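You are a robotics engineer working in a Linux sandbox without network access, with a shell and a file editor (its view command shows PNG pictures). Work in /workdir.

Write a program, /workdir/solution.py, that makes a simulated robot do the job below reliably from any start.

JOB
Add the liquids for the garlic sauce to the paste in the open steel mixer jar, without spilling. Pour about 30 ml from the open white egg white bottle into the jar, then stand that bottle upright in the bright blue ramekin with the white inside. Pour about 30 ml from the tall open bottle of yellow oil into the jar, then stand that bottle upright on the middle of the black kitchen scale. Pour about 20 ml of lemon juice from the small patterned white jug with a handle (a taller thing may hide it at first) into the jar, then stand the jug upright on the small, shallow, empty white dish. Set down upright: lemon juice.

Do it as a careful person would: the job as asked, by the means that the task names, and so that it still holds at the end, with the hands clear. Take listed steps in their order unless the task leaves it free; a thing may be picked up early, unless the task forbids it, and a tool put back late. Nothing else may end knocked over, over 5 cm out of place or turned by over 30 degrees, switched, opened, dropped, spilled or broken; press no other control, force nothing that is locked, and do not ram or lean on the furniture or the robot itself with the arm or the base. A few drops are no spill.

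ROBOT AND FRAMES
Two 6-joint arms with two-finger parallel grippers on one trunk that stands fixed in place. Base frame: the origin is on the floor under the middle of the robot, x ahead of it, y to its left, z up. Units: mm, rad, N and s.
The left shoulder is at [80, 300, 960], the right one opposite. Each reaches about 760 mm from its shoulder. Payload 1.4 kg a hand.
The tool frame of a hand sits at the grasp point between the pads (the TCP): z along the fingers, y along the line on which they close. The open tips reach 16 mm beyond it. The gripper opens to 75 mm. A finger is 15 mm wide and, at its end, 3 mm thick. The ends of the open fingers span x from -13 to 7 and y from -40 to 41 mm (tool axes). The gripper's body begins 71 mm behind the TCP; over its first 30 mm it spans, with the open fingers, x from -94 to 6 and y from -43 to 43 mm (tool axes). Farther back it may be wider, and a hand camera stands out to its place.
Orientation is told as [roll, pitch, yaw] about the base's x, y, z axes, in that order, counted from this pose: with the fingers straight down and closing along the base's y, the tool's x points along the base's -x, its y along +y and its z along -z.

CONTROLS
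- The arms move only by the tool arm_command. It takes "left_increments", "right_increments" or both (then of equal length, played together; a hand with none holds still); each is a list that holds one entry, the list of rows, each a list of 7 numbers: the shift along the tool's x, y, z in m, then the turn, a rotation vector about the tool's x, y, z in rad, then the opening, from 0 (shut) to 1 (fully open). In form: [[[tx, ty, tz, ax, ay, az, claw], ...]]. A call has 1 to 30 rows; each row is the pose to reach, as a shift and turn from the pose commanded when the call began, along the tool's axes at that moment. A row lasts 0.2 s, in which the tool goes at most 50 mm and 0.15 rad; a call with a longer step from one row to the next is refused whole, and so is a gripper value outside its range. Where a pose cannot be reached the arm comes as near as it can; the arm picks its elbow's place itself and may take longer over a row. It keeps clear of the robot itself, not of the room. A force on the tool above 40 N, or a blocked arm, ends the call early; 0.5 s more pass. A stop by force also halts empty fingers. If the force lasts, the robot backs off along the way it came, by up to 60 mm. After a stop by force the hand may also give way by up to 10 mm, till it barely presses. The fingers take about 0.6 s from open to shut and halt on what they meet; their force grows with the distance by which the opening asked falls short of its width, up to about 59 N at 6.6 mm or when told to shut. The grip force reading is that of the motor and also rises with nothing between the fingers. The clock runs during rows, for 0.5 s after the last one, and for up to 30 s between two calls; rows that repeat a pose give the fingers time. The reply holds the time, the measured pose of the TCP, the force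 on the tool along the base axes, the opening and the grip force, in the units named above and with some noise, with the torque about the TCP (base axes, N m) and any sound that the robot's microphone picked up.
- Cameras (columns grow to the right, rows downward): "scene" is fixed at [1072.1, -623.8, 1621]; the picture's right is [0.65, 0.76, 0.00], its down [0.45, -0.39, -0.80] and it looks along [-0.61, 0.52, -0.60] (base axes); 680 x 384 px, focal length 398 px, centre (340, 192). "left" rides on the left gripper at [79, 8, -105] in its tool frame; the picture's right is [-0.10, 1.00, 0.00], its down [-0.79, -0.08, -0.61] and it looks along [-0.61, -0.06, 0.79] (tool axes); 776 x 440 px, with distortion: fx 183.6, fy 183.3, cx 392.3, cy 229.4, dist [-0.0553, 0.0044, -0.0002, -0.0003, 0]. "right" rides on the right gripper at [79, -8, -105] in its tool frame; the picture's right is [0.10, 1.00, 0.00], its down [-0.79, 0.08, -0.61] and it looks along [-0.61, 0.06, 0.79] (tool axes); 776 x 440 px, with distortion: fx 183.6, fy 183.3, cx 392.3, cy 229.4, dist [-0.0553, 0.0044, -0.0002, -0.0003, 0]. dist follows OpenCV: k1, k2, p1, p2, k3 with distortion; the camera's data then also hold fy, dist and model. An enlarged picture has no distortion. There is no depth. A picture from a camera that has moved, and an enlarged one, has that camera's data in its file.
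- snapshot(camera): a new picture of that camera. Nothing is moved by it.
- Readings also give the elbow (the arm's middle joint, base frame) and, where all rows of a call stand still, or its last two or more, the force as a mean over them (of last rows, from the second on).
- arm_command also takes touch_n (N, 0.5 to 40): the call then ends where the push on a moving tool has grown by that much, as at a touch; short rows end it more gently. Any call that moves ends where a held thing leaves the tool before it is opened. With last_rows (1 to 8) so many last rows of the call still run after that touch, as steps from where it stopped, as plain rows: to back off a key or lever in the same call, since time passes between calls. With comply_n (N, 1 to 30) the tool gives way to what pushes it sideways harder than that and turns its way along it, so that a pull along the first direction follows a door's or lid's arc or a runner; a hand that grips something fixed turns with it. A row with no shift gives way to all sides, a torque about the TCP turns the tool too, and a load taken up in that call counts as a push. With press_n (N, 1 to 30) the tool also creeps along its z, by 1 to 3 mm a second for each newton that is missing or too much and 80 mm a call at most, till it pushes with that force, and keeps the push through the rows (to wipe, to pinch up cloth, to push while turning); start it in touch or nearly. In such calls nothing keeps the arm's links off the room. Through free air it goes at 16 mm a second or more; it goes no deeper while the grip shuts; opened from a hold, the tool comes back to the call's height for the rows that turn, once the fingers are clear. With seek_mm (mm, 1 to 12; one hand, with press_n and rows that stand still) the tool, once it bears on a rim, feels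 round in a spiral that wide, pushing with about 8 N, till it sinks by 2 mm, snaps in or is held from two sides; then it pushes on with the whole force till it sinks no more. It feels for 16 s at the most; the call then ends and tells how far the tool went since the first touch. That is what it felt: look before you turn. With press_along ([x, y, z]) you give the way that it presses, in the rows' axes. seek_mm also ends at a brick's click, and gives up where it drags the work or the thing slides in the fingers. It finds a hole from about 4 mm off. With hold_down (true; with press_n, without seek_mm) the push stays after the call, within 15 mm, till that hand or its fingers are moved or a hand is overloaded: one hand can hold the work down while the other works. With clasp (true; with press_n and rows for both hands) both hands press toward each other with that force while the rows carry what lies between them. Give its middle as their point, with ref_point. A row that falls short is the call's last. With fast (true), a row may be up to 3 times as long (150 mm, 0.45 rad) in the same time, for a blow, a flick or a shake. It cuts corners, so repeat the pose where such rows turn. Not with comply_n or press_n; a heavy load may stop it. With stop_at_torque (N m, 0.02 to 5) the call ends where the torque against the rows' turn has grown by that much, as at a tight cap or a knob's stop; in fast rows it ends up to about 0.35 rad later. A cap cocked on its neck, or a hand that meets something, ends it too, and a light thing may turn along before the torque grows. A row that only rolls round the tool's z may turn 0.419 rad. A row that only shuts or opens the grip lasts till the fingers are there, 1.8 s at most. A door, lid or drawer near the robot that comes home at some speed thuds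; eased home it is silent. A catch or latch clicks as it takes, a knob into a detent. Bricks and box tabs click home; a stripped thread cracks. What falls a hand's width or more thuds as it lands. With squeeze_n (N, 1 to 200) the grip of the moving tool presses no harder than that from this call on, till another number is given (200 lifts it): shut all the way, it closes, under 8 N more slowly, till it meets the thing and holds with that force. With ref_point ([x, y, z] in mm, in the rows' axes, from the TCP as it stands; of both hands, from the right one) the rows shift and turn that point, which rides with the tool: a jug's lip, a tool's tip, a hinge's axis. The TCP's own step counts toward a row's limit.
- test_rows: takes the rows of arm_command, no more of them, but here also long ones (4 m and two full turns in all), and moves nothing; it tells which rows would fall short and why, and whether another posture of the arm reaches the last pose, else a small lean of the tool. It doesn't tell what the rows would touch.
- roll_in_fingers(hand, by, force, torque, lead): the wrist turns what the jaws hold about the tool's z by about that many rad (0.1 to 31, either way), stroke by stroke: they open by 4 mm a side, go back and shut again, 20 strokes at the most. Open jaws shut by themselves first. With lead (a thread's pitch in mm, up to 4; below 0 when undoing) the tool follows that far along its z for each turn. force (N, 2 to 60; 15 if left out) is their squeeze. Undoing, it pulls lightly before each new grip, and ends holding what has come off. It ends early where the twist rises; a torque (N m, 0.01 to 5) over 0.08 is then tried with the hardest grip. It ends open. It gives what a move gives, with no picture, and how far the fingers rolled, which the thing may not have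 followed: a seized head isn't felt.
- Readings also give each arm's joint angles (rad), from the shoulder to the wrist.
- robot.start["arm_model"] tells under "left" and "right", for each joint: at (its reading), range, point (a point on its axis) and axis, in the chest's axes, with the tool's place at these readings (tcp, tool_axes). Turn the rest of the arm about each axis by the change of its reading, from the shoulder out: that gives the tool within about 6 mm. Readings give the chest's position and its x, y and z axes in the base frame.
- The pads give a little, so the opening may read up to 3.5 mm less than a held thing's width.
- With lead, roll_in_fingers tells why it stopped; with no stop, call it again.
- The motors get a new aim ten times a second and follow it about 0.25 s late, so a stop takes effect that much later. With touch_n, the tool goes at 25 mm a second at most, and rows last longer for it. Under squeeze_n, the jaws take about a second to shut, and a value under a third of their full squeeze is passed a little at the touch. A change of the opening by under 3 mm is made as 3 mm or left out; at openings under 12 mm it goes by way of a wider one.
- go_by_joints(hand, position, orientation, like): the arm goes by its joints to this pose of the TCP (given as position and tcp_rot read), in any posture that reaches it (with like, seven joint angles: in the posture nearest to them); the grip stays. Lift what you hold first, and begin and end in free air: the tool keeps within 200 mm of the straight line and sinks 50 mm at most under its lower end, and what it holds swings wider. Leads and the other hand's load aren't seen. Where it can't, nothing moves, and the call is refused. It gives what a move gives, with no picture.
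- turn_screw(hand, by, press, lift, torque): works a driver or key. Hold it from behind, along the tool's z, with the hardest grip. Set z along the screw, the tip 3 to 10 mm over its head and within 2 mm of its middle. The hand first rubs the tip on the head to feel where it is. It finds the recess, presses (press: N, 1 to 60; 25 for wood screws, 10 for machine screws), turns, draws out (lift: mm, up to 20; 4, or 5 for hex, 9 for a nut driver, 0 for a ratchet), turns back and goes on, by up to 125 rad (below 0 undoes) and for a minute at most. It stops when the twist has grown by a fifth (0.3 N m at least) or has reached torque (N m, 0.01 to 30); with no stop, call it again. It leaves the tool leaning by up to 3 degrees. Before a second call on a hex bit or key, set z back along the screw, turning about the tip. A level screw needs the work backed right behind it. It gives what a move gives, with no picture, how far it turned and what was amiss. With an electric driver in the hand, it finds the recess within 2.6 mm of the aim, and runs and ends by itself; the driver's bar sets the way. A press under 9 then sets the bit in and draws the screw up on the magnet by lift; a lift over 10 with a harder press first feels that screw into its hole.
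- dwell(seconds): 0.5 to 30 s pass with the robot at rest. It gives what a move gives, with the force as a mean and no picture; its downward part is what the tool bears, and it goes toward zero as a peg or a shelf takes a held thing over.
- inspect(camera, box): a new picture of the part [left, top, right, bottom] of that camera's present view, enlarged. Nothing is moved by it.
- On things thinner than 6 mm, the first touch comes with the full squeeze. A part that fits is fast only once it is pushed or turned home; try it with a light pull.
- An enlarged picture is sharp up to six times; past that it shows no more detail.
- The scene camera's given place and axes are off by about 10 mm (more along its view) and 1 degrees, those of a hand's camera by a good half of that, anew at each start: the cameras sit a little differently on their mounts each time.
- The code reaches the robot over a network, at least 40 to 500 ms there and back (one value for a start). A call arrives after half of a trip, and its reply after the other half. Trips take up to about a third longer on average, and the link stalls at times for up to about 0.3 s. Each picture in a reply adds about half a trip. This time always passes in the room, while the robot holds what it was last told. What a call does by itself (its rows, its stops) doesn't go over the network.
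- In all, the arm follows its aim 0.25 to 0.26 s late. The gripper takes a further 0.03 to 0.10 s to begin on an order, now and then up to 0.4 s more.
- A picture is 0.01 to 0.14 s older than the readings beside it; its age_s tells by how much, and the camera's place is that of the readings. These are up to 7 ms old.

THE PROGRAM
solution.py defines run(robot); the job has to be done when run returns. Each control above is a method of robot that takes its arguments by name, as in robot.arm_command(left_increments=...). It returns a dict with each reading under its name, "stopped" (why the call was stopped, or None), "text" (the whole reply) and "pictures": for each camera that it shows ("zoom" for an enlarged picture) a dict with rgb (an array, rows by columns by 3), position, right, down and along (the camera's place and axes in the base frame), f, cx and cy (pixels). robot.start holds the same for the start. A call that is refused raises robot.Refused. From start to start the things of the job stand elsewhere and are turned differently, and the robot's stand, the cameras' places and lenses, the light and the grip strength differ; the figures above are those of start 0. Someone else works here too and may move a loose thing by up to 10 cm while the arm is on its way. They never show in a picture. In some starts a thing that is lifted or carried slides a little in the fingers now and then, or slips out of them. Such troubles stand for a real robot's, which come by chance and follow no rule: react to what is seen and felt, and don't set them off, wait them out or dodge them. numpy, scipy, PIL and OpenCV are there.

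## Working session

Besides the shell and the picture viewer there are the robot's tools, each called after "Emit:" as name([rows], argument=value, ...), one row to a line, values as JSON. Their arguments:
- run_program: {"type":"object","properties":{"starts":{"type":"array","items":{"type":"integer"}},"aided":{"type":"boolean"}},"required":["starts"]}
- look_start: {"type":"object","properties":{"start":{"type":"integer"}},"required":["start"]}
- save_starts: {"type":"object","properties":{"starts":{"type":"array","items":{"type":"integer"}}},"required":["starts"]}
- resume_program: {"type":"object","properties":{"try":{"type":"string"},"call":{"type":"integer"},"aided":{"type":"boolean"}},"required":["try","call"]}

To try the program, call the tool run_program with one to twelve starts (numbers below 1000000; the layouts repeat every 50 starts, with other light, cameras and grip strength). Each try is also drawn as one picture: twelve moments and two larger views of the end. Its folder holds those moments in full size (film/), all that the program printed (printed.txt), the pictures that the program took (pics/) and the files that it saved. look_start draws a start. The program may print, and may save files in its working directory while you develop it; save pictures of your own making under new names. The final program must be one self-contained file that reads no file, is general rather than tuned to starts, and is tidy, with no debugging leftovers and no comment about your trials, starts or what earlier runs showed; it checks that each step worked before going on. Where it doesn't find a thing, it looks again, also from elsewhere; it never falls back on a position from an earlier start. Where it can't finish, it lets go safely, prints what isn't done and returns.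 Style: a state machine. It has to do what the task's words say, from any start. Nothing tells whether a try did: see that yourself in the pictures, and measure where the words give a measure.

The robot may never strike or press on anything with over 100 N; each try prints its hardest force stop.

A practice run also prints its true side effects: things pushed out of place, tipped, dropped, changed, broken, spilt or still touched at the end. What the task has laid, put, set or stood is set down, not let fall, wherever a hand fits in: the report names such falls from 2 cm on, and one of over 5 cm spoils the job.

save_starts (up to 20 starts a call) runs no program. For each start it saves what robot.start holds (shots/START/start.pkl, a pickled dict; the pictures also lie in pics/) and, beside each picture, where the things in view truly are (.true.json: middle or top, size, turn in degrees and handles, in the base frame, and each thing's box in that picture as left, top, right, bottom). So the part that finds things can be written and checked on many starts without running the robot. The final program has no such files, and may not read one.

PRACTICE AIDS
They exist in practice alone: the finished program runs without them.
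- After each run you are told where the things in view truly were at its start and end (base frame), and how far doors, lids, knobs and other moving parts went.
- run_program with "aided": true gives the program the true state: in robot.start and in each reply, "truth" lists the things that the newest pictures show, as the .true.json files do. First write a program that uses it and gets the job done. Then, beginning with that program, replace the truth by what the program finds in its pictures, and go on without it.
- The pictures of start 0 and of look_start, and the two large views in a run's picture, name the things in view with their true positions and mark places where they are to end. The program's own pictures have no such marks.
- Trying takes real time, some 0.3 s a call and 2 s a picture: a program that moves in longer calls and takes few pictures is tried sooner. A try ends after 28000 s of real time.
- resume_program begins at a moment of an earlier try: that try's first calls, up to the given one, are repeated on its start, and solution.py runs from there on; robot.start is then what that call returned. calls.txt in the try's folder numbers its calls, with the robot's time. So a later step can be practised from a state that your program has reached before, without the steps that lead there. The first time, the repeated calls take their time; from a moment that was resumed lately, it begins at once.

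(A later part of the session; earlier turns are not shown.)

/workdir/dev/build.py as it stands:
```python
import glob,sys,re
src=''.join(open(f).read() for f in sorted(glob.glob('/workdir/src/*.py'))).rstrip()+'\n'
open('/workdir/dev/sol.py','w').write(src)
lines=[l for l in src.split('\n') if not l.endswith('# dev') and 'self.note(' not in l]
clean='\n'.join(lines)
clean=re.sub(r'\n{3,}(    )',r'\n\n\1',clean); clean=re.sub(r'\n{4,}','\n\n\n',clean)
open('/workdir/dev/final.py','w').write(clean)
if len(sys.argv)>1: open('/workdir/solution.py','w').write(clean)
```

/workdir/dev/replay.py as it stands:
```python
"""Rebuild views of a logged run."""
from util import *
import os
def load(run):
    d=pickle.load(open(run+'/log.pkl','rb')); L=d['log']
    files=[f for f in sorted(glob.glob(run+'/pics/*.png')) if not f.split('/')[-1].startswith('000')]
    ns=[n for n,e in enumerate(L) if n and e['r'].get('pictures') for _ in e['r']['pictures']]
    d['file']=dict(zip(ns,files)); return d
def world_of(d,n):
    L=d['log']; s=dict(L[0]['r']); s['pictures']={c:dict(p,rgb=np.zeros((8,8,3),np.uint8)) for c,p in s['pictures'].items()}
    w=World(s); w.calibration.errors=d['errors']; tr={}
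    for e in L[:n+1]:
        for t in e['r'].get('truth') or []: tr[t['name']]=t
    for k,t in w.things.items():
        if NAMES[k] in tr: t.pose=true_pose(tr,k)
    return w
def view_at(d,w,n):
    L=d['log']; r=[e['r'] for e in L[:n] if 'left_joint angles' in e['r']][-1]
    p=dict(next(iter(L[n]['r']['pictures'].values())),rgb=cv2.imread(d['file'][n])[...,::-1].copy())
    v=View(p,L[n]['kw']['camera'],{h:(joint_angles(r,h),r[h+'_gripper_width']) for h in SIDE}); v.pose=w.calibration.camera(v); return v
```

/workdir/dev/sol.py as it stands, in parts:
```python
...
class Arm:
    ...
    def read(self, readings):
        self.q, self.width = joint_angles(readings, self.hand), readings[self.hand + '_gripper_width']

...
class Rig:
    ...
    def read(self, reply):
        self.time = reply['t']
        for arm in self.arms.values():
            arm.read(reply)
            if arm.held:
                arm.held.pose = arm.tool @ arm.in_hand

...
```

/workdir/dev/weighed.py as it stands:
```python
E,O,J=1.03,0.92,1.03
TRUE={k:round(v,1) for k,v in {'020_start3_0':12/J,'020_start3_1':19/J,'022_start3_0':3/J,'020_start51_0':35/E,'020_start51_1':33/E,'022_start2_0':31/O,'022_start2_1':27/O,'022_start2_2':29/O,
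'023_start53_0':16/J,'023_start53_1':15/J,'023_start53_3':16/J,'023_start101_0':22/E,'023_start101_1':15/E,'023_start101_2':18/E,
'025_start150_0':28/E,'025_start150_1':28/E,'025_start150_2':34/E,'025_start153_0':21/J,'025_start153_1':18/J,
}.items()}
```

```bash
cd /workdir/dev; python3 - <<'E'
s=open('weighed.py').read()
s=s.replace("}.items()}","'026_start62_0':25/J,'026_start62_1':16/J,'026_start78_0':24/J,'026_start78_1':19/J,'026_start152_0':33/O,'026_start152_1':30/O,'026_start152_2':29/O,\n}.items()}")
open('weighed.py','w').write(s)
E
cat t_gauge.py t_dose.py t_fitdose2.py t_feat.py harness.py; grep -n "watch\|second\|poured\|seated\|^pour\| pour " ../runs/026_start{62,78,152,25}/notes.txt | cut -c1-200
```

```text
from replay import *
import sys,glob,os
def pours(run,book='extra'):
    d=load(run); out=[]
    for e in d.get(book) or []:
        if e['kind']=='gauge': out.append(dict(g=e,shots=[],back=None,run=run,d=d,name=e['name']))
        elif e['kind']=='shot': out[-1]['shots'].append(e)
        else: out[-1]['back']=e
    return out
def view_of(d,e):
    P=e['pose']
    return View(dict(rgb=cv2.imread(d['file'][e['n']])[...,::-1].copy(),f=e['focal'][0],cx=e['centre'][0],cy=e['centre'][1],right=P[:3,0],down=P[:3,1],along=P[:3,2],position=P[:3,3]),'left',{})
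def regauge(p,ims=None):
    g=Gauge(view_of(p['d'],p['g']),p['g']['jar'],p['g']['lip'],VESSELS[p['name']].liquid.smear); out=[]
    for e in p['shots']:
        v=view_of(p['d'],e); f=g.width(v,e['parts']); out.append(dict(flow=f,rows=g.rows,**{a:e[a] for a in('tilt','t','began','pause','age','n')}))
        if ims is not None and f is not None:
            im=np.clip(128+g.sharp*1200,0,255).astype(np.uint8); im=np.dstack([im]*3); im[~(g.free&g.mouth)]//=np.array([1,1,2],np.uint8); im[g.shown[1]>0,2]=255
            im=np.vstack([remap(v.rgb,g.pixels)[...,::-1],im])[:,45:195].copy(); cv2.putText(im,f"{e['tilt']:.1f} {f:.1f}",(2,14),0,0.5,(0,255,255),1); ims.append(im)
    return out
if __name__=='__main__':
    if sys.argv[1]=='cache':
        for r in sorted(glob.glob('../runs/'+sys.argv[2]+'*')):
            if not os.path.exists(r+'/log.pkl'): continue
            for k,p in enumerate(pours(r)):
                if p['shots']: pickle.dump(dict(name=p['name'],frames=regauge(p),back=p['back'],g={a:p['g'][a] for a in('t','tilt')}),open(f'/workdir/cache/{r[8:]}_{k}.pkl','wb'))
    else:
        ims=[]
        for a in sys.argv[3:]:
            r,k,sl=a.split(','); p=pours('../runs/'+r,'extra2' if k[0]=='s' else 'extra')[int(k.strip('s'))]; i=[]; regauge(p,i); ims+=eval('i[%s]'%sl)
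        mont(ims,int(sys.argv[1]),out='../pics/a.png',scale=float(sys.argv[2]))
from util import *
import glob,sys
from weighed import TRUE
def replay(p,vessel=None,trace=None):
    vessel=vessel or VESSELS[p['name']]; d=Dose(SHAPES[p['name']],vessel,p['g']['t'],p['g']['tilt'])
    for f in p['frames']:
        d.history+=[(f['began']+0.25,d.history[-1][1]),(f['t']-0.2,f['tilt'])]
        d.run_until(f['t']+min(0.4*f['pause'],0.6)-f['age'])
        if f['flow'] is not None: d.see(f['flow'])
        if trace is not None: trace.append((d.mean(d.flow),d.mean(d.poured)))
    b=p['back']
    if b: d.history+=[(b['began']+0.25,d.history[-1][1]),(b['t']-0.2,b['tilt'])]; d.run_until(b['t']+1)
    m=d.mean(d.poured); return m,math.sqrt(max(d.mean(d.poured**2)-m*m,0)),d
if __name__=='__main__':
  for f in sorted(glob.glob('/workdir/cache/'+(sys.argv[1] if len(sys.argv)>1 else '')+'*.pkl')):
    p=pickle.load(open(f,'rb')); F=p['frames']; k=f[15:-4]
    tot=sum((a['flow'] or 0)*(a['t']-b['t']) for a,b in zip(F[1:],F)); m,sd,d=replay(p)
    first=next((i for i,a in enumerate(F) if (a['flow'] or 0)>0.03),None)
    print(k,p['name'],f'true {TRUE.get(k)} est {m:.1f}+-{sd:.1f} fill {d.mean(d.filling):.0f} sum {tot:.0f} rows {F[-1]["rows"]}', '' if first is None else f'onset {F[first-1]["tilt"]:.1f}/{F[first]["tilt"]:.1f} end {F[-1]["tilt"]:.1f} '+' '.join('-' if a['flow'] is None else f'{a["flow"]:.1f}' for a in F[first:]))
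import sys; sys.path.insert(0,'/workdir/dev')
from util import *
from weighed import TRUE
from scipy.optimize import minimize
from scipy.special import gammaln
D=pickle.load(open('/tmp/feat.pkl','rb'))
def meas(a): return np.sqrt(a['wet'].sum(1)*.3).sum()/(a['rows']+15)
def run(P,x,true=None,trace=None):
    k=P['name']; T=np.arange(100,30,-.25); C=capacity(SHAPES[k],VESSELS[k],T)*x['slope']; F=P['frames']
    if 'y' not in F[0]:
        for a in F: a['y']=meas(a)
    i0=max(next(i for i,a in enumerate(F) if a['y']>0.07 and a['tilt']>{'egg':65,'oil':80,'jug':58}[k])-5,1); F=F[i0-1:]
    on=np.interp(-F[min(5,len(F)-1)]['tilt'],-T,C)
    fill,sp,sc=np.ix_(on+np.linspace(-25,45,100)*(0.6 if k=='jug' else 1.3 if k=='oil' else 1),np.linspace(-2,2,5),np.linspace(-2,2,7))
    b=-0.5*(0*sp**2+sc**2)+0*fill; b=b-np.log(np.exp(b).sum()); sp=x['early']*(sp+2)/4; sc=np.exp(x['ssc']*sc)*x['shown']
    poured=0*fill*sp; t=F[0]['t']; H=[(t,F[0]['tilt'])]
    def until(t1):
        nonlocal t,poured
        ts=np.linspace(t,t1,2+int((t1-t)/0.1))
        for tilt in np.interp(ts[1:]-x['delay'],*np.array(H).T):
            raw=fill-poured-np.interp(-tilt,-T,C); over=np.maximum(raw,0); fl=np.minimum((over/x['head'])**x['power'],4*over)+x['drip']*np.clip((raw+sp)/2,0,1)*np.exp(-poured/x['first']); poured=poured+fl*(ts[1]-ts[0])
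        t=t1; return fl
    for f in F[1:]:
        H+=[(f['began']+0.25,H[-1][1]),(f['t']-0.2,f['tilt'])]; q=until(f['t']+min(0.4*f['pause'],0.6)-f['age'])
        noticed=0.02+(0.98-x['miss'])*(1-np.exp(-q/x['q0']))
        if f['y']<0.015: b=b+np.log(1-noticed)
        else:
            e=np.log(f['y']/(sc*(q+x['eps'])**x['gamma']))/x['sigma']; b=b+np.log(noticed)-3*np.log1p(e**2/5)-np.log(x['sigma'])-0.97
    B=P['back']
    if B: H+=[(B['began']+0.25,H[-1][1]),(B['t']-0.2,B['tilt'])]; until(B['t']+1)
    else: until(t+1)
    w=np.exp(b-b.max()); m=(w*poured).sum()/w.sum(); sd=math.sqrt((w*poured**2).sum()/w.sum()-m*m)
    if true is not None: b=b-0.5*((poured-true)/1.5)**2
    return np.log(np.exp(b-b.max()).sum())+b.max(),m,sd
X0={'egg':dict(slope=.92,head=4.4,power=1,delay=.2,shown=.37,gamma=1.0,sigma=.4,miss=.05,q0=.7,eps=.06,early=10,drip=.55,first=6,ssc=.2),
    'jug':dict(slope=.9,head=2.9,power=1,delay=.25,shown=.44,gamma=.45,sigma=.5,miss=.05,q0=.34,eps=.08,early=4,drip=.44,first=4.6,ssc=.25),
    'oil':dict(slope=1.05,head=6.5,power=1,delay=.3,shown=.21,gamma=.63,sigma=.45,miss=.05,q0=.27,eps=.11,early=3,drip=.2,first=3,ssc=.2)}
def report(name,x):
    print(name,{k:round(v,2) for k,v in x.items()}); tot=0
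    for key,P in D.items():
        if P['name']==name: l,m,sd=run(P,x,TRUE.get(key)); tot+=l; print(f'   {key} {TRUE.get(key)} {m:.1f}+-{sd:.1f}',end=';')
    print('\n   ll',round(tot,1),flush=True)
if __name__=='__main__':
    for name in sys.argv[1].split(','):
        x0=X0[name]; free=sys.argv[2].split(','); report(name,x0)
        def xs(z): return {**x0,**{k:x0[k]*math.exp(v) for k,v in zip(free,z)}}
        def cost(z): return -sum(run(P,xs(z),TRUE.get(key))[0] for key,P in D.items() if P['name']==name)+0.5*sum((v/(0.08 if k=='slope' else 0.6))**2 for k,v in zip(free,z))
        r=minimize(cost,np.zeros(len(free)),method='L-BFGS-B',options=dict(maxiter=25,eps=1e-3)); report(name,xs(r.x))
from t_gauge import *
from weighed import TRUE
out={}
keys=set(TRUE)|{'021_start10_0','021_start10_1','021_start28_0','021_start28_1','021_start2_0','022_start100_0','023_start5_0','023_start5_1','023_start5_2','021_start10_2','021_start28_2'}
for r in sorted({k.rsplit('_',1)[0] for k in keys}):
    for k,p in enumerate(pours('../runs/'+r)):
        key=f'{r}_{k}'
        if key not in keys: continue
        g=Gauge(view_of(p['d'],p['g']),p['g']['jar'],p['g']['lip'],VESSELS[p['name']].liquid.smear); F=[]
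        for e in p['shots']:
            v=view_of(p['d'],e); f=g.width(v,e['parts'])
            F.append(dict(flow=f,rows=g.rows,wet=g.shown[1].copy(),**{a:e[a] for a in('tilt','t','began','pause','age','n')}))
        out[key]=dict(name=p['name'],frames=F,g={a:p['g'][a] for a in('t','tilt')},back=p['back'])
pickle.dump(out,open('/tmp/feat.pkl','wb'))
"""Development wrapper: logs every call, prints notes, compares with the truth."""
import sys, os, time, pickle, traceback
import sol
from sol import *
from util import true_pose, NAMES
np.set_printoptions(precision=1, suppress=True, linewidth=200)
START=int(os.getcwd().split('start')[-1]) if 'start' in os.getcwd() else 0
def fmt(w):
    if isinstance(w,(float,np.floating)): return f'{w:.2f}'
    if isinstance(w,list): return '['+' '.join(map(fmt,w))+']'
    return str(w)
class Logged:
    def __init__(s,robot):
        s.robot=robot; s.start=robot.start; s.log=[]; s.truth={}; s.Refused=robot.Refused; s.n=0; s.keep('start',{},robot.start)
    def keep(s,name,kw,r):
        for t in r.get('truth') or []: s.truth[t['name']]=t
        s.log.append(dict(name=name,kw=kw,r={k:(v if k!='pictures' else {c:{a:b for a,b in p.items() if a!='rgb'} for c,p in v.items()}) for k,v in r.items() if k!='text'}))
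    def __getattr__(s,name):
        def call(**kw):
            r=getattr(s.robot,name)(**kw); s.n+=1; s.keep(name,kw,r)
            if r.get('stopped'): print(s.n,'   STOPPED',r['stopped'])
            for k in r:
                if 'out of reach' in k or 'short' in k: print(s.n,'   REACH',k[:40],str(r[k])[:90])
            return r
        return call
def note_to(L):
    def note(*w): print(f'{L.n:3d}',' '.join(map(fmt,w)),flush=True)
    return note
def compare(job,L):
    known=[t for t in job.world.others() if NAMES.get(t.name) in L.truth]
    if not known: return
    E=np.array([difference(t.pose,true_pose(L.truth,t.name)) for t in known]); m=np.median(E[:,:2],0)
    print('   vs truth: shift',m,' '.join(f'{t.name}{e[:2]-m}'+(f'{e[5]/DEG:.0f}d' if t.shape.turnable else '') for t,e in zip(known,E)),'missing',[t.name for t in job.things.values() if t.pose is None])
class Traced(Job):
    last=None; troubles=()
    def __init__(self,L):
        super().__init__(L); self.L=L; self.extra=[]; self.extra2=[]; self.troubles=[]; self.weighings=0
    def enter(self,state):
        if state.__name__!=self.last: self.note('STATE',state.__name__,self.rig.time)
        if self.last=='survey': compare(self,self.L)
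        self.last=state.__name__
    def trace(self):
        e=sys.exc_info()[1]; self.troubles.append(f'{self.L.n} {self.last}: {str(e)[:70]}')
        if not isinstance(e,Failed): traceback.print_exc(file=sys.stdout)
    twice=()
    def record(self,kind,flow=None):
        rig,w,d=self.rig,self.watch,self.dose; tilt=lean(self.thing.pose)/DEG
        if kind=='ready':
            self.second=None
            if self.thing.name in self.twice: self.second=self.by_hand if w is not self.by_hand else self.watch_from(self.first_view,self.scene_view(self.things['jar'].pose[:3,3]))
            self.ns={id(x):next(n for n in range(self.L.n,0,-1) if self.L.log[n]['kw'].get('camera')==x.wide.camera and self.L.log[n]['name']=='inspect') for x in (w,self.second) if x}
        for w,book in (w,self.extra),(self.second,self.extra2):
            if w is None: continue
            e=dict(kind=kind,name=self.thing.name,n=self.L.n,cycle=self.weighings,t=rig.time,began=rig.began,pause=rig.pause,tilt=tilt,hand=self.arm.hand,camera=w.wide.camera)
            if kind=='ready':
                v=w.gauge.view; e.update(kind='gauge',n=self.ns[id(w)],pose=v.pose,focal=v.focal,centre=v.centre,lip=w.gauge.lip,jar=shift(w.offset)@self.things['jar'].pose)
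            if kind=='shot':
                if w is self.second:
                    try: f2=w.width()[0]
                    except Failed: f2=-1.
                    self.note('      second',f2,'rows',w.gauge.rows); e['n']=self.L.n
                else: self.note('   t',rig.time,'cmd',self.tilt,'tilt',tilt,'flow',flow,'model',d.mean(d.flow),'poured',d.mean(d.poured),'fill',d.mean(d.filling),'rows',w.gauge.rows)
                v,parts=w.last
                e.update(age=v.age,vessel=self.thing.pose.copy(),lip=self.way.lip_at(self.arm.tool)+w.offset,pose=v.pose,focal=v.focal,centre=v.centre,weight=self.arm.weight,q=self.arm.q,parts=[p.astype(np.float32) for p in parts],flow=flow)
            book.append(e)
def main(robot,cls=Traced):
    out=sys.stdout; sys.stdout=open('notes.txt','w',1); L=Logged(robot); t0=time.time(); World.note=staticmethod(note_to(L))
    job=cls(L)
    try: job.run()
    except BaseException as e: traceback.print_exc(file=sys.stdout); print('ERROR',repr(e)[:200],file=out)
    pickle.dump(dict(log=L.log,errors=job.world.calibration.errors,extra=job.extra,extra2=job.extra2),open('log.pkl','wb'))
    import resource; print('sim',job.rig.time,'real',round(time.time()-t0),'MB',resource.getrusage(0).ru_maxrss//1024,'poured',{k:round(v) for k,v in job.poured.items()},'left',[k for k,v in job.errands.items() if v],job.troubles,file=out); sys.stdout=out
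../runs/026_start62/notes.txt:45: 64 seated [0.3 5.  2.6] 1.01
../runs/026_start62/notes.txt:80:109 seated [-0.2 -2.1  0.2] 4.13
../runs/026_start62/notes.txt:126:173 pour -4.29 144.49 36 45 aside 85.00
../runs/026_start62/notes.txt:133:185 watch left 90 0.56 0.73 [-1.5 -7.5 -0.  -0.6 -0.5 -5.8]
../runs/026_start62/notes.txt:134:187 watch scene 0 0.44 0.35 [-4.1 -6.4  1.5  0.2  0.2 -4.2]
../runs/026_start62/notes.txt:135:187 STATE pour 196.90
../runs/026_start62/notes.txt:136:189    t 199.20 cmd 53.00 tilt 52.49 flow 0.00 model 0.01 poured 0.01 fill 60.93 rows 90
../runs/026_start62/notes.txt:137:190       second None rows 0
../runs/026_start62/notes.txt:138:192    t 201.20 cmd 56.00 tilt 54.87 flow 0.00 model 0.01 poured 0.01 fill 59.74 rows 90
../runs/026_start62/notes.txt:139:193       second None rows 0
../runs/026_start62/notes.txt:140:195    t 203.10 cmd 59.00 tilt 58.38 flow 0.00 model 0.03 poured 0.01 fill 57.07 rows 90
../runs/026_start62/notes.txt:141:196       second None rows 0
../runs/026_start62/notes.txt:142:198    t 205.00 cmd 62.00 tilt 61.29 flow 0.00 model 0.05 poured 0.02 fill 53.57 rows 90
../runs/026_start62/notes.txt:143:199       second None rows 0
../runs/026_start62/notes.txt:144:201    t 207.00 cmd 65.00 tilt 64.11 flow 0.00 model 0.08 poured 0.04 fill 48.84 rows 90
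../runs/026_start62/notes.txt:145:202       second None rows 0
../runs/026_start62/notes.txt:146:204    t 209.00 cmd 68.00 tilt 67.13 flow 0.00 model 0.13 poured 0.07 fill 42.86 rows 90
../runs/026_start62/notes.txt:147:205       second None rows 0
../runs/026_start62/notes.txt:148:207    t 210.90 cmd 70.99 tilt 70.14 flow 1.78 model 1.98 poured 1.80 fill 49.73 rows 90
../runs/026_start62/notes.txt:149:208       second None rows 0
../runs/026_start62/notes.txt:150:210    t 212.00 cmd 71.21 tilt 70.68 flow 0.34 model 1.61 poured 3.15 fill 48.91 rows 90
../runs/026_start62/notes.txt:151:211       second None rows 0
../runs/026_start62/notes.txt:152:213    t 213.20 cmd 72.22 tilt 71.46 flow 0.40 model 1.58 poured 4.64 fill 48.62 rows 90
../runs/026_start62/notes.txt:153:214       second None rows 0
../runs/026_start62/notes.txt:154:216    t 214.70 cmd 73.55 tilt 72.75 flow 0.81 model 1.86 poured 6.83 fill 48.72 rows 90
../runs/026_start62/notes.txt:155:217       second None rows 0
../runs/026_start62/notes.txt:156:219    t 216.30 cmd 74.74 tilt 74.20 flow 0.73 model 2.05 poured 9.49 fill 48.71 rows 90
../runs/026_start62/notes.txt:157:220       second None rows 0
../runs/026_start62/notes.txt:158:222    t 217.40 cmd 75.83 tilt 75.33 flow 0.30 model 2.19 poured 11.46 fill 48.79 rows 90
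../runs/026_start62/notes.txt:159:223       second None rows 0
../runs/026_start62/notes.txt:160:225    t 218.70 cmd 76.74 tilt 75.98 flow 1.03 model 1.85 poured 13.96 fill 48.71 rows 90
< truncated lines 216-413 >
...s 0
../runs/026_start152/notes.txt:122:171    t 264.20 cmd 84.71 tilt 84.37 flow 0.14 model 0.81 poured 6.85 fill 276.81 rows 206
../runs/026_start152/notes.txt:123:172       second None rows 0
../runs/026_start152/notes.txt:124:174    t 267.00 cmd 85.15 tilt 85.08 flow 0.36 model 2.88 poured 10.22 fill 276.87 rows 206
../runs/026_start152/notes.txt:125:175       second None rows 0
../runs/026_start152/notes.txt:126:177    t 269.80 cmd 85.15 tilt 85.08 flow 0.18 model 1.84 poured 16.80 fill 277.05 rows 206
../runs/026_start152/notes.txt:127:178       second None rows 0
../runs/026_start152/notes.txt:128:180    t 272.50 cmd 85.40 tilt 85.56 flow 0.32 model 2.81 poured 22.05 fill 277.19 rows 206
../runs/026_start152/notes.txt:129:181       second None rows 0
../runs/026_start152/notes.txt:131:184 poured 30.58
../runs/026_start152/notes.txt:153:217 seated [ 0.  -0.2  2.1] 1.64
../runs/026_start152/notes.txt:175:247 pour 17.91 88.11 0 20 aside 80.00
../runs/026_start152/notes.txt:182:259 watch left 203 0.55 0.71 [ 2.5  0.6 -0.4 -0.6 -0.5  2.7]
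../runs/026_start152/notes.txt:183:261 watch scene 0 0.51 0.53 [ 1.6 -2.2  3.1 -0.4 -0.1  0.1]
../runs/026_start152/notes.txt:184:261 STATE pour 384.30
../runs/026_start152/notes.txt:185:263    t 389.70 cmd 68.00 tilt 68.00 flow 0.00 model 0.00 poured 0.00 fill 225.77 rows 203
../runs/026_start152/notes.txt:186:264       second None rows 0
../runs/026_start152/notes.txt:187:266    t 393.40 cmd 71.00 tilt 71.03 flow 0.00 model 0.00 poured 0.00 fill 225.77 rows 203
../runs/026_start152/notes.txt:188:267       second None rows 0
../runs/026_start152/notes.txt:189:269    t 397.00 cmd 74.00 tilt 73.80 flow 0.00 model 0.00 poured 0.00 fill 225.77 rows 203
../runs/026_start152/notes.txt:190:270       second None rows 0
../runs/026_start152/notes.txt:191:272    t 400.60 cmd 77.00 tilt 77.09 flow 0.00 model 0.00 poured 0.00 fill 225.71 rows 203
../runs/026_start152/notes.txt:192:273       second None rows 0
../runs/026_start152/notes.txt:193:275    t 404.20 cmd 80.00 tilt 80.27 flow 0.00 model 0.00 poured 0.00 fill 224.63 rows 203
../runs/026_start152/notes.txt:194:276       second None rows 0
../runs/026_start152/notes.txt:195:278    t 408.20 cmd 83.00 tilt 83.22 flow 0.00 model 0.02 poured 0.01 fill 217.35 rows 203
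../runs/026_start152/notes.txt:196:279       second None rows 0
../runs/026_start152/notes.txt:197:281    t 411.40 cmd 84.35 tilt 84.70 flow 0.00 model 0.03 poured 0.03 fill 205.71 rows 203
../runs/026_start152/notes.txt:198:282       second None rows 0
../runs/026_start152/notes.txt:199:284    t 414.20 cmd 85.37 tilt 85.49 flow 0.00 model 0.03 poured 0.02 fill 195.87 rows 203
../runs/026_start152/notes.txt:200:285       second None rows 0
../runs/026_start152/notes.txt:201:287    t 417.00 cmd 86.31 tilt 86.60 flow 0.36 model 2.43 poured 1.70 fill 228.67 rows 203
../runs/026_start152/notes.txt:202:288       second None rows 0
../runs/026_start152/notes.txt:203:290    t 419.80 cmd 86.31 tilt 86.60 flow 0.20 model 1.42 poured 6.56 fill 227.65 rows 203
../runs/026_start152/notes.txt:204:291       second None rows 0
../runs/026_start152/notes.txt:205:293    t 422.60 cmd 86.53 tilt 86.60 flow 0.08 model 0.76 poured 8.19 fill 225.15 rows 203
../runs/026_start152/notes.txt:206:294       second None rows 0
../runs/026_start152/notes.txt:207:296    t 425.40 cmd 86.99 tilt 87.42 flow 0.47 model 3.25 poured 11.57 fill 225.00 rows 203
../runs/026_start152/notes.txt:208:297       second None rows 0
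../runs/026_start152/notes.txt:209:299    t 428.10 cmd 86.99 tilt 87.49 flow 0.23 model 2.34 poured 19.15 fill 225.42 rows 203
../runs/026_start152/notes.txt:210:300       second None rows 0
../runs/026_start152/notes.txt:211:302    t 430.90 cmd 87.01 tilt 87.49 flow 0.35 model 1.51 poured 24.13 fill 225.10 rows 203
../runs/026_start152/notes.txt:212:303       second None rows 0
../runs/026_start152/notes.txt:213:305    t 433.60 cmd 87.08 tilt 87.49 flow 0.19 model 0.99 poured 27.55 fill 225.22 rows 203
../runs/026_start152/notes.txt:214:306       second None rows 0
../runs/026_start152/notes.txt:216:309 poured 30.24
../runs/026_start152/notes.txt:236:337 seated [1.1 0.3 2.2] 1.26
../runs/026_start152/notes.txt:258:367 pour 17.91 88.13 0 20 aside 80.00
../runs/026_start152/notes.txt:265:379 watch left 204 0.56 0.72 [ 2.1 -0.3  1.1 -0.7 -0.6  3.1]
../runs/026_start152/notes.txt:266:381 watch scene 0 0.51 0.52 [ 0.1 -2.1  3.3 -0.3 -0.1  0.1]
../runs/026_start152/notes.txt:267:381 STATE pour 541.30
../runs/026_start152/notes.txt:268:383    t 546.50 cmd 68.00 tilt 67.88 flow 0.00 model 0.00 poured 0.00 fill 225.77 rows 204
../runs/026_start152/notes.txt:269:384       second None rows 0
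../runs/026_start152/notes.txt:270:386    t 550.10 cmd 71.00 tilt 70.42 flow 0.00 model 0.00 poured 0.00 fill 225.77 rows 204
../runs/026_start152/notes.txt:271:387       second None rows 0
../runs/026_start152/notes.txt:272:389    t 553.60 cmd 74.00 tilt 73.56 flow 0.00 model 0.00 poured 0.00 fill 225.77 rows 204
../runs/026_start152/notes.txt:273:390       second None rows 0
../runs/026_start152/notes.txt:274:392    t 557.00 cmd 77.00 tilt 76.54 flow 0.00 model 0.00 poured 0.00 fill 225.76 rows 204
../runs/026_start152/notes.txt:275:393       second None rows 0
../runs/026_start152/notes.txt:276:395    t 560.80 cmd 80.00 tilt 79.54 flow 0.00 model 0.00 poured 0.00 fill 225.10 rows 204
../runs/026_start152/notes.txt:277:396       second None rows 0
../runs/026_start152/notes.txt:278:398    t 564.40 cmd 83.00 tilt 82.50 flow 0.00 model 0.01 poured 0.01 fill 220.44 rows 204
../runs/026_start152/notes.txt:279:399       second None rows 0
../runs/026_start152/notes.txt:280:401    t 567.60 cmd 84.68 tilt 84.11 flow 0.00 model 0.02 poured 0.02 fill 211.25 rows 204
../runs/026_start152/notes.txt:281:402       second None rows 0
../runs/026_start152/notes.txt:282:404    t 570.50 cmd 85.80 tilt 85.58 flow 0.00 model 0.06 poured 0.04 fill 195.11 rows 204
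../runs/026_start152/notes.txt:283:405       second None rows 0
../runs/026_start152/notes.txt:284:407    t 573.30 cmd 86.71 tilt 86.56 flow 0.00 model 0.07 poured 0.05 fill 179.42 rows 204
../runs/026_start152/notes.txt:285:408       second None rows 0
../runs/026_start152/notes.txt:286:410    t 576.00 cmd 87.55 tilt 87.19 flow 0.00 model 0.05 poured 0.04 fill 167.47 rows 204
../runs/026_start152/notes.txt:287:411       second None rows 0
../runs/026_start152/notes.txt:288:413    t 578.90 cmd 88.41 tilt 88.52 flow 0.81 model 3.60 poured 2.74 fill 192.04 rows 204
../runs/026_start152/notes.txt:289:414       second None rows 0
../runs/026_start152/notes.txt:290:416    t 581.80 cmd 88.41 tilt 88.52 flow 0.51 model 2.37 poured 11.78 fill 193.89 rows 204
../runs/026_start152/notes.txt:291:417       second None rows 0
../runs/026_start152/notes.txt:292:419    t 584.60 cmd 88.41 tilt 88.52 flow 0.41 model 1.58 poured 17.86 fill 195.07 rows 204
../runs/026_start152/notes.txt:293:420       second None rows 0
../runs/026_start152/notes.txt:294:422    t 587.40 cmd 88.60 tilt 88.52 flow 0.00 model 0.95 poured 19.76 fill 192.91 rows 204
../runs/026_start152/notes.txt:295:423       second None rows 0
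../runs/026_start152/notes.txt:296:425    t 590.30 cmd 88.95 tilt 89.05 flow 0.20 model 2.38 poured 23.23 fill 193.10 rows 204
../runs/026_start152/notes.txt:297:426       second None rows 0
../runs/026_start152/notes.txt:299:429 poured 30.46
../runs/026_start152/notes.txt:318:459 seated [ 4.7 -1.4  2.3] 1.06
../runs/026_start152/notes.txt:319:All three liquids are poured and their vessels stand in place.
../runs/026_start25/notes.txt:40: 44 pour 17.47 -116.79 26 20 aside -70.00
../runs/026_start25/notes.txt:46: 54 watch right 140 0.62 0.67 [-2.6  2.  -1.3  0.3 -0.6  1.4]
../runs/026_start25/notes.txt:47: 54 STATE pour 84.00
../runs/026_start25/notes.txt:48: 56    t 86.30 cmd 58.00 tilt 57.68 flow 0.00 model 0.02 poured 0.04 fill 152.52 rows 140
../runs/026_start25/notes.txt:49: 58    t 88.40 cmd 61.00 tilt 60.65 flow 0.00 model 0.01 poured 0.02 fill 151.40 rows 140
../runs/026_start25/notes.txt:50: 60    t 90.40 cmd 64.00 tilt 63.78 flow 0.00 model 0.01 poured 0.01 fill 150.22 rows 140
../runs/026_start25/notes.txt:51: 62    t 92.50 cmd 67.00 tilt 66.62 flow 0.00 model 0.01 poured 0.02 fill 148.67 rows 140
../runs/026_start25/notes.txt:52: 64    t 94.50 cmd 70.00 tilt 69.50 flow 0.00 model 0.02 poured 0.02 fill 146.16 rows 140
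../runs/026_start25/notes.txt:53: 66    t 96.50 cmd 73.00 tilt 72.65 flow 0.00 model 0.05 poured 0.03 fill 141.34 rows 140
../runs/026_start25/notes.txt:54: 68    t 98.50 cmd 76.00 tilt 75.66 flow 0.31 model 1.14 poured 0.55 fill 162.38 rows 140
../runs/026_start25/notes.txt:55: 70    t 100.20 cmd 77.18 tilt 77.08 flow 1.38 model 2.69 poured 3.47 fill 164.22 rows 140
../runs/026_start25/notes.txt:56: 72    t 101.40 cmd 77.45 tilt 77.08 flow 0.00 model 1.79 poured 5.34 fill 162.71 rows 140
../runs/026_start25/notes.txt:57: 74    t 102.50 cmd 78.39 tilt 78.41 flow 1.51 model 3.48 poured 7.45 fill 162.77 rows 140
../runs/026_start25/notes.txt:58: 76    t 103.80 cmd 78.39 tilt 78.41 flow 1.32 model 2.46 poured 11.61 fill 162.99 rows 140
../runs/026_start25/notes.txt:59: 78    t 105.00 cmd 79.02 tilt 78.97 flow 0.96 model 2.76 poured 14.32 fill 163.04 rows 140
../runs/026_start25/notes.txt:60: 80    t 106.20 cmd 79.53 tilt 79.34 flow 1.10 model 2.67 poured 17.33 fill 163.05 rows 140
../runs/026_start25/notes.txt:61: 82    t 107.40 cmd 80.13 tilt 79.91 flow 1.26 model 2.95 poured 20.33 fill 163.01 rows 140
../runs/026_start25/notes.txt:62: 84    t 108.60 cmd 80.20 tilt 79.91 flow 0.00 model 2.22 poured 23.07 fill 162.72 rows 140
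../runs/026_start25/notes.txt:63: 86    t 109.80 cmd 80.35 tilt 80.38 flow 1.46 model 2.44 poured 25.28 fill 162.40 rows 140
../runs/026_start25/notes.txt:64: 88    t 111.00 cmd 80.35 tilt 80.38 flow 0.00 model 1.84 poured 27.62 fill 162.19 rows 140
../runs/026_start25/notes.txt:66: 91 poured 29.86
../runs/026_start25/notes.txt:89:120 seated [-5.6  1.5 -1.7] 2.48
../runs/026_start25/notes.txt:116:146 pour 18.14 101.81 15 20 aside 80.00
../runs/026_start25/notes.txt:122:156 watch left 139 0.57 0.68 [-2.5 -0.7 -2.4 -0.3 -0.7  2.5]
../runs/026_start25/notes.txt:123:156 STATE pour 184.50
../runs/026_start25/notes.txt:124:158    t 186.80 cmd 68.00 tilt 68.34 flow 0.00 model 0.00 poured 0.00 fill 225.77 rows 139
../runs/026_start25/notes.txt:125:160    t 188.80 cmd 71.00 tilt 71.41 flow 0.00 model 0.00 poured 0.00 fill 225.77 rows 139
../runs/026_start25/notes.txt:126:162    t 190.80 cmd 74.00 tilt 74.54 flow 0.00 model 0.00 poured 0.00 fill 225.77 rows 139
../runs/026_start25/notes.txt:127:164    t 193.10 cmd 77.00 tilt 77.63 flow 0.00 model 0.00 poured 0.00 fill 225.63 rows 139
../runs/026_start25/notes.txt:128:166    t 195.10 cmd 80.00 tilt 80.56 flow 0.00 model 0.00 poured 0.00 fill 224.36 rows 139
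../runs/026_start25/notes.txt:129:168    t 197.10 cmd 83.00 tilt 83.51 flow 0.00 model 0.02 poured 0.01 fill 215.77 rows 139
../runs/026_start25/notes.txt:130:170    t 198.80 cmd 84.26 tilt 84.91 flow 0.16 model 1.53 poured 0.34 fill 260.81 rows 139
../runs/026_start25/notes.txt:131:172    t 200.00 cmd 84.26 tilt 84.88 flow 0.50 model 2.01 poured 3.49 fill 268.85 rows 139
../runs/026_start25/notes.txt:132:174    t 201.20 cmd 84.26 tilt 84.88 flow 0.39 model 1.95 poured 6.78 fill 272.08 rows 139
../runs/026_start25/notes.txt:133:176    t 202.40 cmd 84.26 tilt 84.88 flow 0.66 model 1.91 poured 10.70 fill 275.96 rows 139
../runs/026_start25/notes.txt:134:178    t 203.70 cmd 84.37 tilt 85.01 flow 0.22 model 1.92 poured 12.30 fill 274.63 rows 139
../runs/026_start25/notes.txt:135:180    t 204.90 cmd 84.50 tilt 85.01 flow 0.46 model 1.67 poured 15.25 fill 276.02 rows 139
../runs/026_start25/notes.txt:136:182    t 206.10 cmd 84.74 tilt 85.52 flow 0.20 model 3.22 poured 17.57 fill 276.30 rows 139
../runs/026_start25/notes.txt:137:184    t 207.50 cmd 84.74 tilt 85.55 flow 0.53 model 2.69 poured 21.76 fill 276.14 rows 139
../runs/026_start25/notes.txt:138:186    t 208.70 cmd 84.74 tilt 85.55 flow 0.17 model 2.27 poured 24.68 fill 276.43 rows 139
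../runs/026_start25/notes.txt:139:188    t 209.90 cmd 84.74 tilt 85.52 flow 0.34 model 1.79 poured 27.09 fill 276.41 rows 139
../runs/026_start25/notes.txt:141:191 poured 29.81
../runs/026_start25/notes.txt:161:214 seated [ 1.2 -1.2  1.6] 3.25
../runs/026_start25/notes.txt:185:245 pour -1.22 132.01 26 45 aside 85.00
../runs/026_start25/notes.txt:192:257 watch left 121 0.45 0.69 [-2.2 -4.5 -0.7 -0.8 -0.7  2.8]
../runs/026_start25/notes.txt:193:259 watch scene 356 0.55 0.87 [-3.   0.7 -0.9 -0.4 -0.2  1.4]
../runs/026_start25/notes.txt:194:259 STATE pour 285.20
../runs/026_start25/notes.txt:195:261    t 288.20 cmd 53.00 tilt 52.53 flow 0.00 model 0.01 poured 0.02 fill 60.95 rows 121
../runs/026_start25/notes.txt:196:262       second 0.00 rows 373
../runs/026_start25/notes.txt:197:264    t 290.60 cmd 56.00 tilt 55.06 flow 0.00 model 0.01 poured 0.01 fill 59.65 rows 121
../runs/026_start25/notes.txt:198:265       second 0.02 rows 373
../runs/026_start25/notes.txt:199:267    t 292.90 cmd 59.00 tilt 58.58 flow 0.00 model 0.03 poured 0.02 fill 56.90 rows 121
../runs/026_start25/notes.txt:200:268       second 0.00 rows 360
../runs/026_start25/notes.txt:201:270    t 295.30 cmd 62.00 tilt 61.31 flow 0.00 model 0.04 poured 0.03 fill 53.55 rows 121
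../runs/026_start25/notes.txt:202:271       second 0.00 rows 350
../runs/026_start25/notes.txt:203:273    t 297.70 cmd 65.00 tilt 64.41 flow 0.14 model 0.66 poured 0.47 fill 56.83 rows 121
../runs/026_start25/notes.txt:204:274       second 0.42 rows 335
../runs/026_start25/notes.txt:205:276    t 299.70 cmd 66.71 tilt 66.07 flow 0.73 model 1.51 poured 2.54 fill 59.39 rows 121
../runs/026_start25/notes.txt:206:277       second 1.29 rows 328
../runs/026_start25/notes.txt:207:279    t 301.60 cmd 67.99 tilt 67.63 flow 0.81 model 1.86 poured 5.23 fill 59.51 rows 121
../runs/026_start25/notes.txt:208:280       second 0.95 rows 322
../runs/026_start25/notes.txt:209:282    t 303.20 cmd 69.11 tilt 68.51 flow 0.36 model 1.69 poured 7.72 fill 59.48 rows 121
../runs/026_start25/notes.txt:210:283       second 0.56 rows 315
../runs/026_start25/notes.txt:211:285    t 305.20 cmd 70.56 tilt 69.89 flow 0.53 model 1.80 poured 10.68 fill 59.50 rows 121
../runs/026_start25/notes.txt:212:286       second 1.09 rows 309
../runs/026_start25/notes.txt:213:288    t 307.20 cmd 71.99 tilt 71.61 flow 0.55 model 2.09 poured 13.96 fill 59.53 rows 121
../runs/026_start25/notes.txt:214:289       second 0.74 rows 308
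../runs/026_start25/notes.txt:215:291    t 308.80 cmd 73.14 tilt 72.70 flow 0.47 model 1.99 poured 16.85 fill 59.59 rows 121
../runs/026_start25/notes.txt:216:292       second 0.63 rows 308
../runs/026_start25/notes.txt:218:295 poured 19.84
../runs/026_start25/notes.txt:235:318 seated [-1.9 -1.2  3.5] 1.17
../runs/026_start25/notes.txt:238:All three liquids are poured and their vessels stand in place.
```

```bash
cd /workdir/dev; python3 build.py >/dev/null; python3 t_gauge.py cache 026 2>&1 | tail -3; python3 t_dose.py 2>&1 | grep -v "true None" | cut -c1-210; grep -h "watch \|seated\|sight " ../runs/026_start{62,78}/notes.txt | grep -v "sight" | cut -c1-90
```

```text
020_start3_0 jug true 11.7 est 14.4+-2.3 fill 64 sum 6 rows 184 onset 60.4/63.0 end 69.3 0.5 0.5 0.3 0.8 0.9 0.4 0.6 0.6 0.5
020_start3_1 jug true 18.4 est 17.4+-2.4 fill 52 sum 6 rows 154 onset 75.7/52.2 end 75.7 0.1 0.0 0.0 0.0 0.0 0.0 0.5 0.8 0.4 0.6 0.1 0.0 1.2 0.7 0.4 0.3
020_start51_0 egg true 34.0 est 28.6+-3.2 fill 143 sum 10 rows 221 onset 77.4/78.5 end 83.4 0.3 1.3 0.9 0.3 0.9 1.1 0.7 0.9 0.8 0.9 1.0 0.7 0.5 1.0
020_start51_1 egg true 32.0 est 29.6+-3.2 fill 111 sum 11 rows 217 onset 82.1/83.8 end 87.5 0.7 1.1 0.7 0.9 0.5 0.8 0.4 1.1 0.7 0.6 1.0 0.4 0.4 0.8 0.8 1.1
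022_start2_0 oil true 33.7 est 31.8+-4.2 fill 209 sum 6 rows 205 onset 86.9/87.4 end 88.7 0.5 0.3 0.6 0.2 0.6 0.3 0.3 0.0 0.2 0.4 0.2 0.3 0.1 0.4 0.3 0.4 0.1 0.1 0.1 0.6
022_start2_1 oil true 29.3 est 29.4+-2.2 fill 188 sum 6 rows 204 onset 87.7/87.9 end 89.2 0.4 0.3 0.1 0.2 0.2 0.1 0.2 0.7 0.6 0.5 0.3 0.2 0.2 0.3 0.3 0.2 0.2 0.2 0.3 0.1 0.1 0.2 0.3 0.3
022_start2_2 oil true 31.5 est 27.4+-1.9 fill 149 sum 6 rows 201 onset 89.3/89.3 end 90.8 0.2 0.0 0.0 0.4 0.3 0.1 0.1 0.1 0.2 0.5 0.4 0.2 0.3 0.5 0.4 0.2 0.5 0.3 0.2 0.3 0.6 0.3 0.6 0.2
022_start3_0 jug true 2.9 est 1.8+-0.8 fill 58 sum 1 rows 189 onset 64.0/64.0 end 65.4 0.3 0.6
023_start101_0 egg true 21.4 est 25.0+-2.6 fill 141 sum 10 rows 182 onset 78.6/79.5 end 82.6 0.6 0.4 0.6 0.5 1.0 0.5 0.7 0.0 0.5 0.4 0.4 1.0 0.0 0.0 0.6 0.0 1.0
023_start101_1 egg true 14.6 est 14.9+-1.6 fill 114 sum 4 rows 218 onset 80.8/81.3 end 84.7 0.2 0.4 0.1 0.2 0.0 0.2 0.1 0.0 0.2 0.0 0.3 0.1 0.0 0.3 0.0 0.5 0.0 0.8
023_start101_2 egg true 17.5 est 19.3+-1.6 fill 108 sum 5 rows 222 onset 81.7/82.7 end 86.3 0.2 0.3 0.1 0.1 0.0 0.3 0.0 0.5 0.2 0.0 0.2 0.0 0.0 0.3 0.0 0.5 0.0 0.6 0.7
023_start53_0 jug true 15.5 est 17.2+-1.8 fill 63 sum 11 rows 168 onset 61.5/63.2 end 70.4 0.3 0.7 0.1 0.4 0.8 0.4 0.3 0.3 0.6 1.8 0.5 0.3 0.0 0.0 0.0 1.1 0.9 0.3 0.6 0.5 0.0 0.9
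023_start53_1 jug true 14.6 est 15.3+-1.6 fill 45 sum 7 rows 141 onset 68.4/69.2 end 76.5 0.5 0.3 0.0 0.4 0.0 0.5 0.1 0.2 0.3 0.5 0.9 0.3 0.0 0.0 0.0 0.4 0.0 0.5 0.4 0.3 0.6 0.6
023_start53_3 jug true 15.5 est 16.4+-1.4 fill 28 sum 8 rows 67 onset 76.1/76.9 end 85.6 0.3 0.3 0.3 0.3 1.0 0.5 0.6 0.6 0.4 0.5 0.3 0.7 0.3 0.0 0.4 0.0 0.3 0.3 0.0 0.9 0.4 0.0
026_start152_0 oil true 35.9 est 30.6+-6.2 fill 277 sum 4 rows 206 onset 82.9/84.3 end 85.6 0.3 0.0 0.1 0.4 0.2 0.3
026_start152_1 oil true 32.6 est 30.2+-5.8 fill 225 sum 5 rows 203 onset 85.5/86.6 end 87.5 0.4 0.2 0.1 0.5 0.2 0.4 0.2
026_start152_2 oil true 31.5 est 30.5+-7.2 fill 193 sum 6 rows 204 onset 87.2/88.5 end 89.1 0.8 0.5 0.4 0.0 0.2
026_start62_0 jug true 24.3 est 19.9+-3.2 fill 49 sum 11 rows 90 onset 67.1/70.1 end 77.9 1.8 0.3 0.4 0.8 0.7 0.3 1.0 1.5
026_start62_1 jug true 15.5 est 16.6+-2.9 fill 28 sum 8 rows 72 onset 75.4/78.3 end 86.3 0.5 0.3 1.1 1.0 0.6 1.5
026_start78_0 jug true 23.3 est 19.7+-3.1 fill 56 sum 9 rows 93 onset 63.6/66.6 end 74.3 0.3 1.1 0.5 1.1 0.5 0.6
026_start78_1 jug true 18.4 est 19.8+-3.3 fill 34 sum 5 rows 96 onset 73.1/76.1 end 85.1 0.4 0.4 0.6 0.0 0.6 0.2
 64 seated [0.3 5.  2.6] 1.01
109 seated [-0.2 -2.1  0.2] 4.13
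185 watch left 90 0.56 0.73 [-1.5 -7.5 -0.  -0.6 -0.5 -5.8]
187 watch scene 0 0.44 0.35 [-4.1 -6.4  1.5  0.2  0.2 -4.2]
256 seated [-0.2  3.9  1.6] 0.63
296 watch left 72 0.46 0.89 [-2.4 -7.8  1.7  0.2 -0.5 -4.6]
298 watch scene 0 0.45 0.30 [-4.6 -6.5  2.   0.3  0.2 -5. ]
361 watch left 70 0.56 0.71 [-6.4 -7.9 -0.7 -0.8 -0.5 -1. ]
363 watch scene 0 0.44 0.31 [-9.4 -5.2  0.9  0.3  0.1 -6.9]
426 watch left 88 0.56 0.72 [-3.9 -9.2  2.4 -0.9 -0.7 -1.3]
428 watch scene 0 0.45 0.31 [-7.3 -6.3  1.5  0.3  0.2  0. ]
500 seated [-7.1  0.5  1.8] 0.90
 70 seated [-5.   3.8  2.6] 0.24
111 seated [ 6.2 -1.4  1.8] 2.60
162 watch left 93 0.55 0.81 [ 1.6 -7.  -0.6 -0.2 -0.5  1.1]
164 watch scene 87 0.56 0.91 [ 1.1 -4.4 -0.3 -0.3 -0.3 -0.2]
224 seated [ 6.  -0.5  1.5] 1.29
274 watch left 96 0.60 0.78 [ 0.5 -6.4 -1.4 -0.2 -0.3  0.7]
276 watch scene 137 0.55 0.92 [ 0.9 -6.1  0.4  0.5 -0.  -0.5]
345 seated [ 0.4 -0.6  2.7] 1.46
```

```bash
cd /workdir/dev; python3 t_gauge.py cache 025 2>&1 | tail -3; python3 t_dose.py 025 2>&1 | cut -c1-210; cat t_loop.py; grep -n "Liquid" -B1 -A1 ../src/20_shapes.py; sed -n '/^@dataclass/,$p' ../src/20_shapes.py | head -70; (time python3 t_feat.py) 2>&1 | tail -4
```

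```text
025_start150_0 egg true 27.2 est 29.8+-3.5 fill 151 sum 10 rows 113 onset 75.2/77.6 end 81.7 0.4 0.9 0.9 0.3 1.0 1.6 0.3 1.2 1.3 0.8 0.4 0.0
025_start150_1 egg true 27.2 est 29.6+-4.3 fill 123 sum 14 rows 107 onset 79.8/81.9 end 85.5 0.9 0.0 1.6 0.0 1.8 1.4 1.5 1.5 1.8 1.6 0.0
025_start150_2 egg true 33.0 est 29.6+-3.4 fill 86 sum 14 rows 82 onset 84.2/85.9 end 90.7 0.3 0.8 0.0 1.8 1.3 1.5 1.5 1.4 1.1 1.6 1.3 0.0
025_start153_0 jug true 20.4 est 19.9+-3.0 fill 53 sum 8 rows 192 onset 64.4/67.6 end 76.0 0.2 0.4 0.9 0.8 0.2 1.7 0.7 0.8 0.7 0.6 0.9 0.2
025_start153_1 jug true 17.5 est 19.4+-2.9 fill 32 sum 9 rows 94 onset 74.9/77.0 end 86.0 0.6 0.6 0.8 1.6 0.7 1.6 1.5 0.5 0.7
025_start153_2 jug true None est 4.8+-1.7 fill 14 sum 1 rows 115 onset 82.3/83.8 end 87.2 0.1 0.1 0.6
025_start153_3 jug true None est 0.1+-0.2 fill 6 sum 0 rows 135 
025_start61_0 egg true None est 29.9+-3.7 fill 150 sum 11 rows 86 onset 76.1/78.5 end 81.6 1.0 0.7 1.1 0.6 1.2 0.0 1.8 1.4 1.7 0.0 0.0 0.0 0.0 0.0
025_start61_1 oil true None est 31.6+-10.9 fill 323 sum 6 rows 151 onset 80.4/83.7 end 83.7 1.4 0.8 0.6 0.1 0.3 0.5 0.4 0.3
025_start61_3 jug true None est 19.8+-2.9 fill 55 sum 2 rows 4 onset 64.5/67.5 end 74.4 0.8 0.7 - - - - - - - -
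025_start8_0 egg true None est 29.9+-3.8 fill 185 sum 17 rows 163 onset 70.1/73.2 end 76.9 1.2 1.7 2.0 1.3 1.7 1.8 0.0 1.9 1.2 0.0 1.7
025_start8_1 oil true None est 29.9+-8.1 fill 241 sum 6 rows 213 onset 84.9/85.8 end 86.9 0.0 0.8 0.6 0.6 0.3 0.5 0.3 0.5 0.5 0.3 0.2 0.4 0.3 0.1
025_start8_2 jug true None est 19.9+-2.7 fill 60 sum 4 rows 196 onset 62.3/65.2 end 72.8 0.5 0.7 0.0 0.0 0.7 0.5 0.0 0.1
from util import *
import dataclasses,sys
rng=np.random.default_rng(1)
def sim(name,pause,fill,verbose=False):
    v=VESSELS[name]; L=v.liquid; tl=np.arange(100,30,-.25); keeps=L.bulk*capacity(SHAPES[name],v,tl)*math.exp(.05*rng.normal())
    lag=L.lag*math.exp(.25*rng.normal()); early=rng.uniform(0,L.early); sc=L.width*math.exp(.22*rng.normal())
    t=0; tilt=v.dry_tilt+3; d=Dose(SHAPES[name],v,t,tilt); H=[(0,tilt)]; S=dict(t=0,p=0,f=0,mx=0)
    def until(t1):
        while S['t']<t1:
            over=fill-S['p']-np.interp(-np.interp(S['t']-L.delay,*np.array(H).T),-tl,keeps)
            S['f']=max(over,0)/lag+L.drip*np.clip((over+early)/2,0,1)*math.exp(-S['p']/5.5); S['p']+=S['f']*.05; S['t']+=.05; S['mx']=max(S['mx'],S['f'])
    n=0; nw=0
    while True:
        step=np.clip(d.tilt_for(min(L.head,L.dose-d.mean(d.poured)+L.lag))-tilt,0,3); rows=math.ceil(step*DEG/0.1/.2+1e-6); rows+=min(rows-1,2)
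        began=t+pause; t=began+.2*rows+.5; before=tilt; tilt+=step*(step>.1)+0.1*rng.normal()*(step>.1); H+=[(began+.25,before),(t-.2,tilt)]; d.history+=H[-2:]
        trip=.4*pause; until(t+trip-.07); d.run_until(t+trip-.07); n+=1
        w=0 if rng.random()>.95*(1-math.exp(-S['f']/L.faint)) else sc*(S['f']+.08)**L.growth*math.exp(.45*rng.standard_t(5))
        nw+=S['f']>0.1; d.see(w)
        if verbose: print(f'{t:.1f} {tilt:.1f} f {S["f"]:.1f}/{d.mean(d.flow):.1f} p {S["p"]:.1f}/{d.mean(d.poured):.1f}')
        spare=d.time_to(L.dose)-(1.5*trip+.45+L.delay)
        if not(spare>pause+.9 and tilt<v.steepest): break
    began=t+pause+np.clip(spare,0,2); t=began+1.3; H+=[(began+.25,tilt),(t-.2,tilt-10)]; d.history+=H[-2:]; until(t+1); d.run_until(t+1)
    return S['p'],d.mean(d.poured),S['mx'],n,nw
for name in VESSELS:
    for pause in .25,1.3:
        R=np.array([sim(name,pause,VESSELS[name].liquid.filling*rng.uniform(.75,1.35)) for _ in range(30)])
        print(name,pause,'true',R[:,0].mean().round(1),R[:,0].std().round(1),R[:,0].min().round(),R[:,0].max().round(),'est',R[:,1].mean().round(1),R[:,1].std().round(1),'peak',R[:,2].mean().round(1),R[:,2].max().round(1),'n',R[:,3:].mean(0))

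real	0m44.856s
user	0m43.715s
sys	0m0.805s
```

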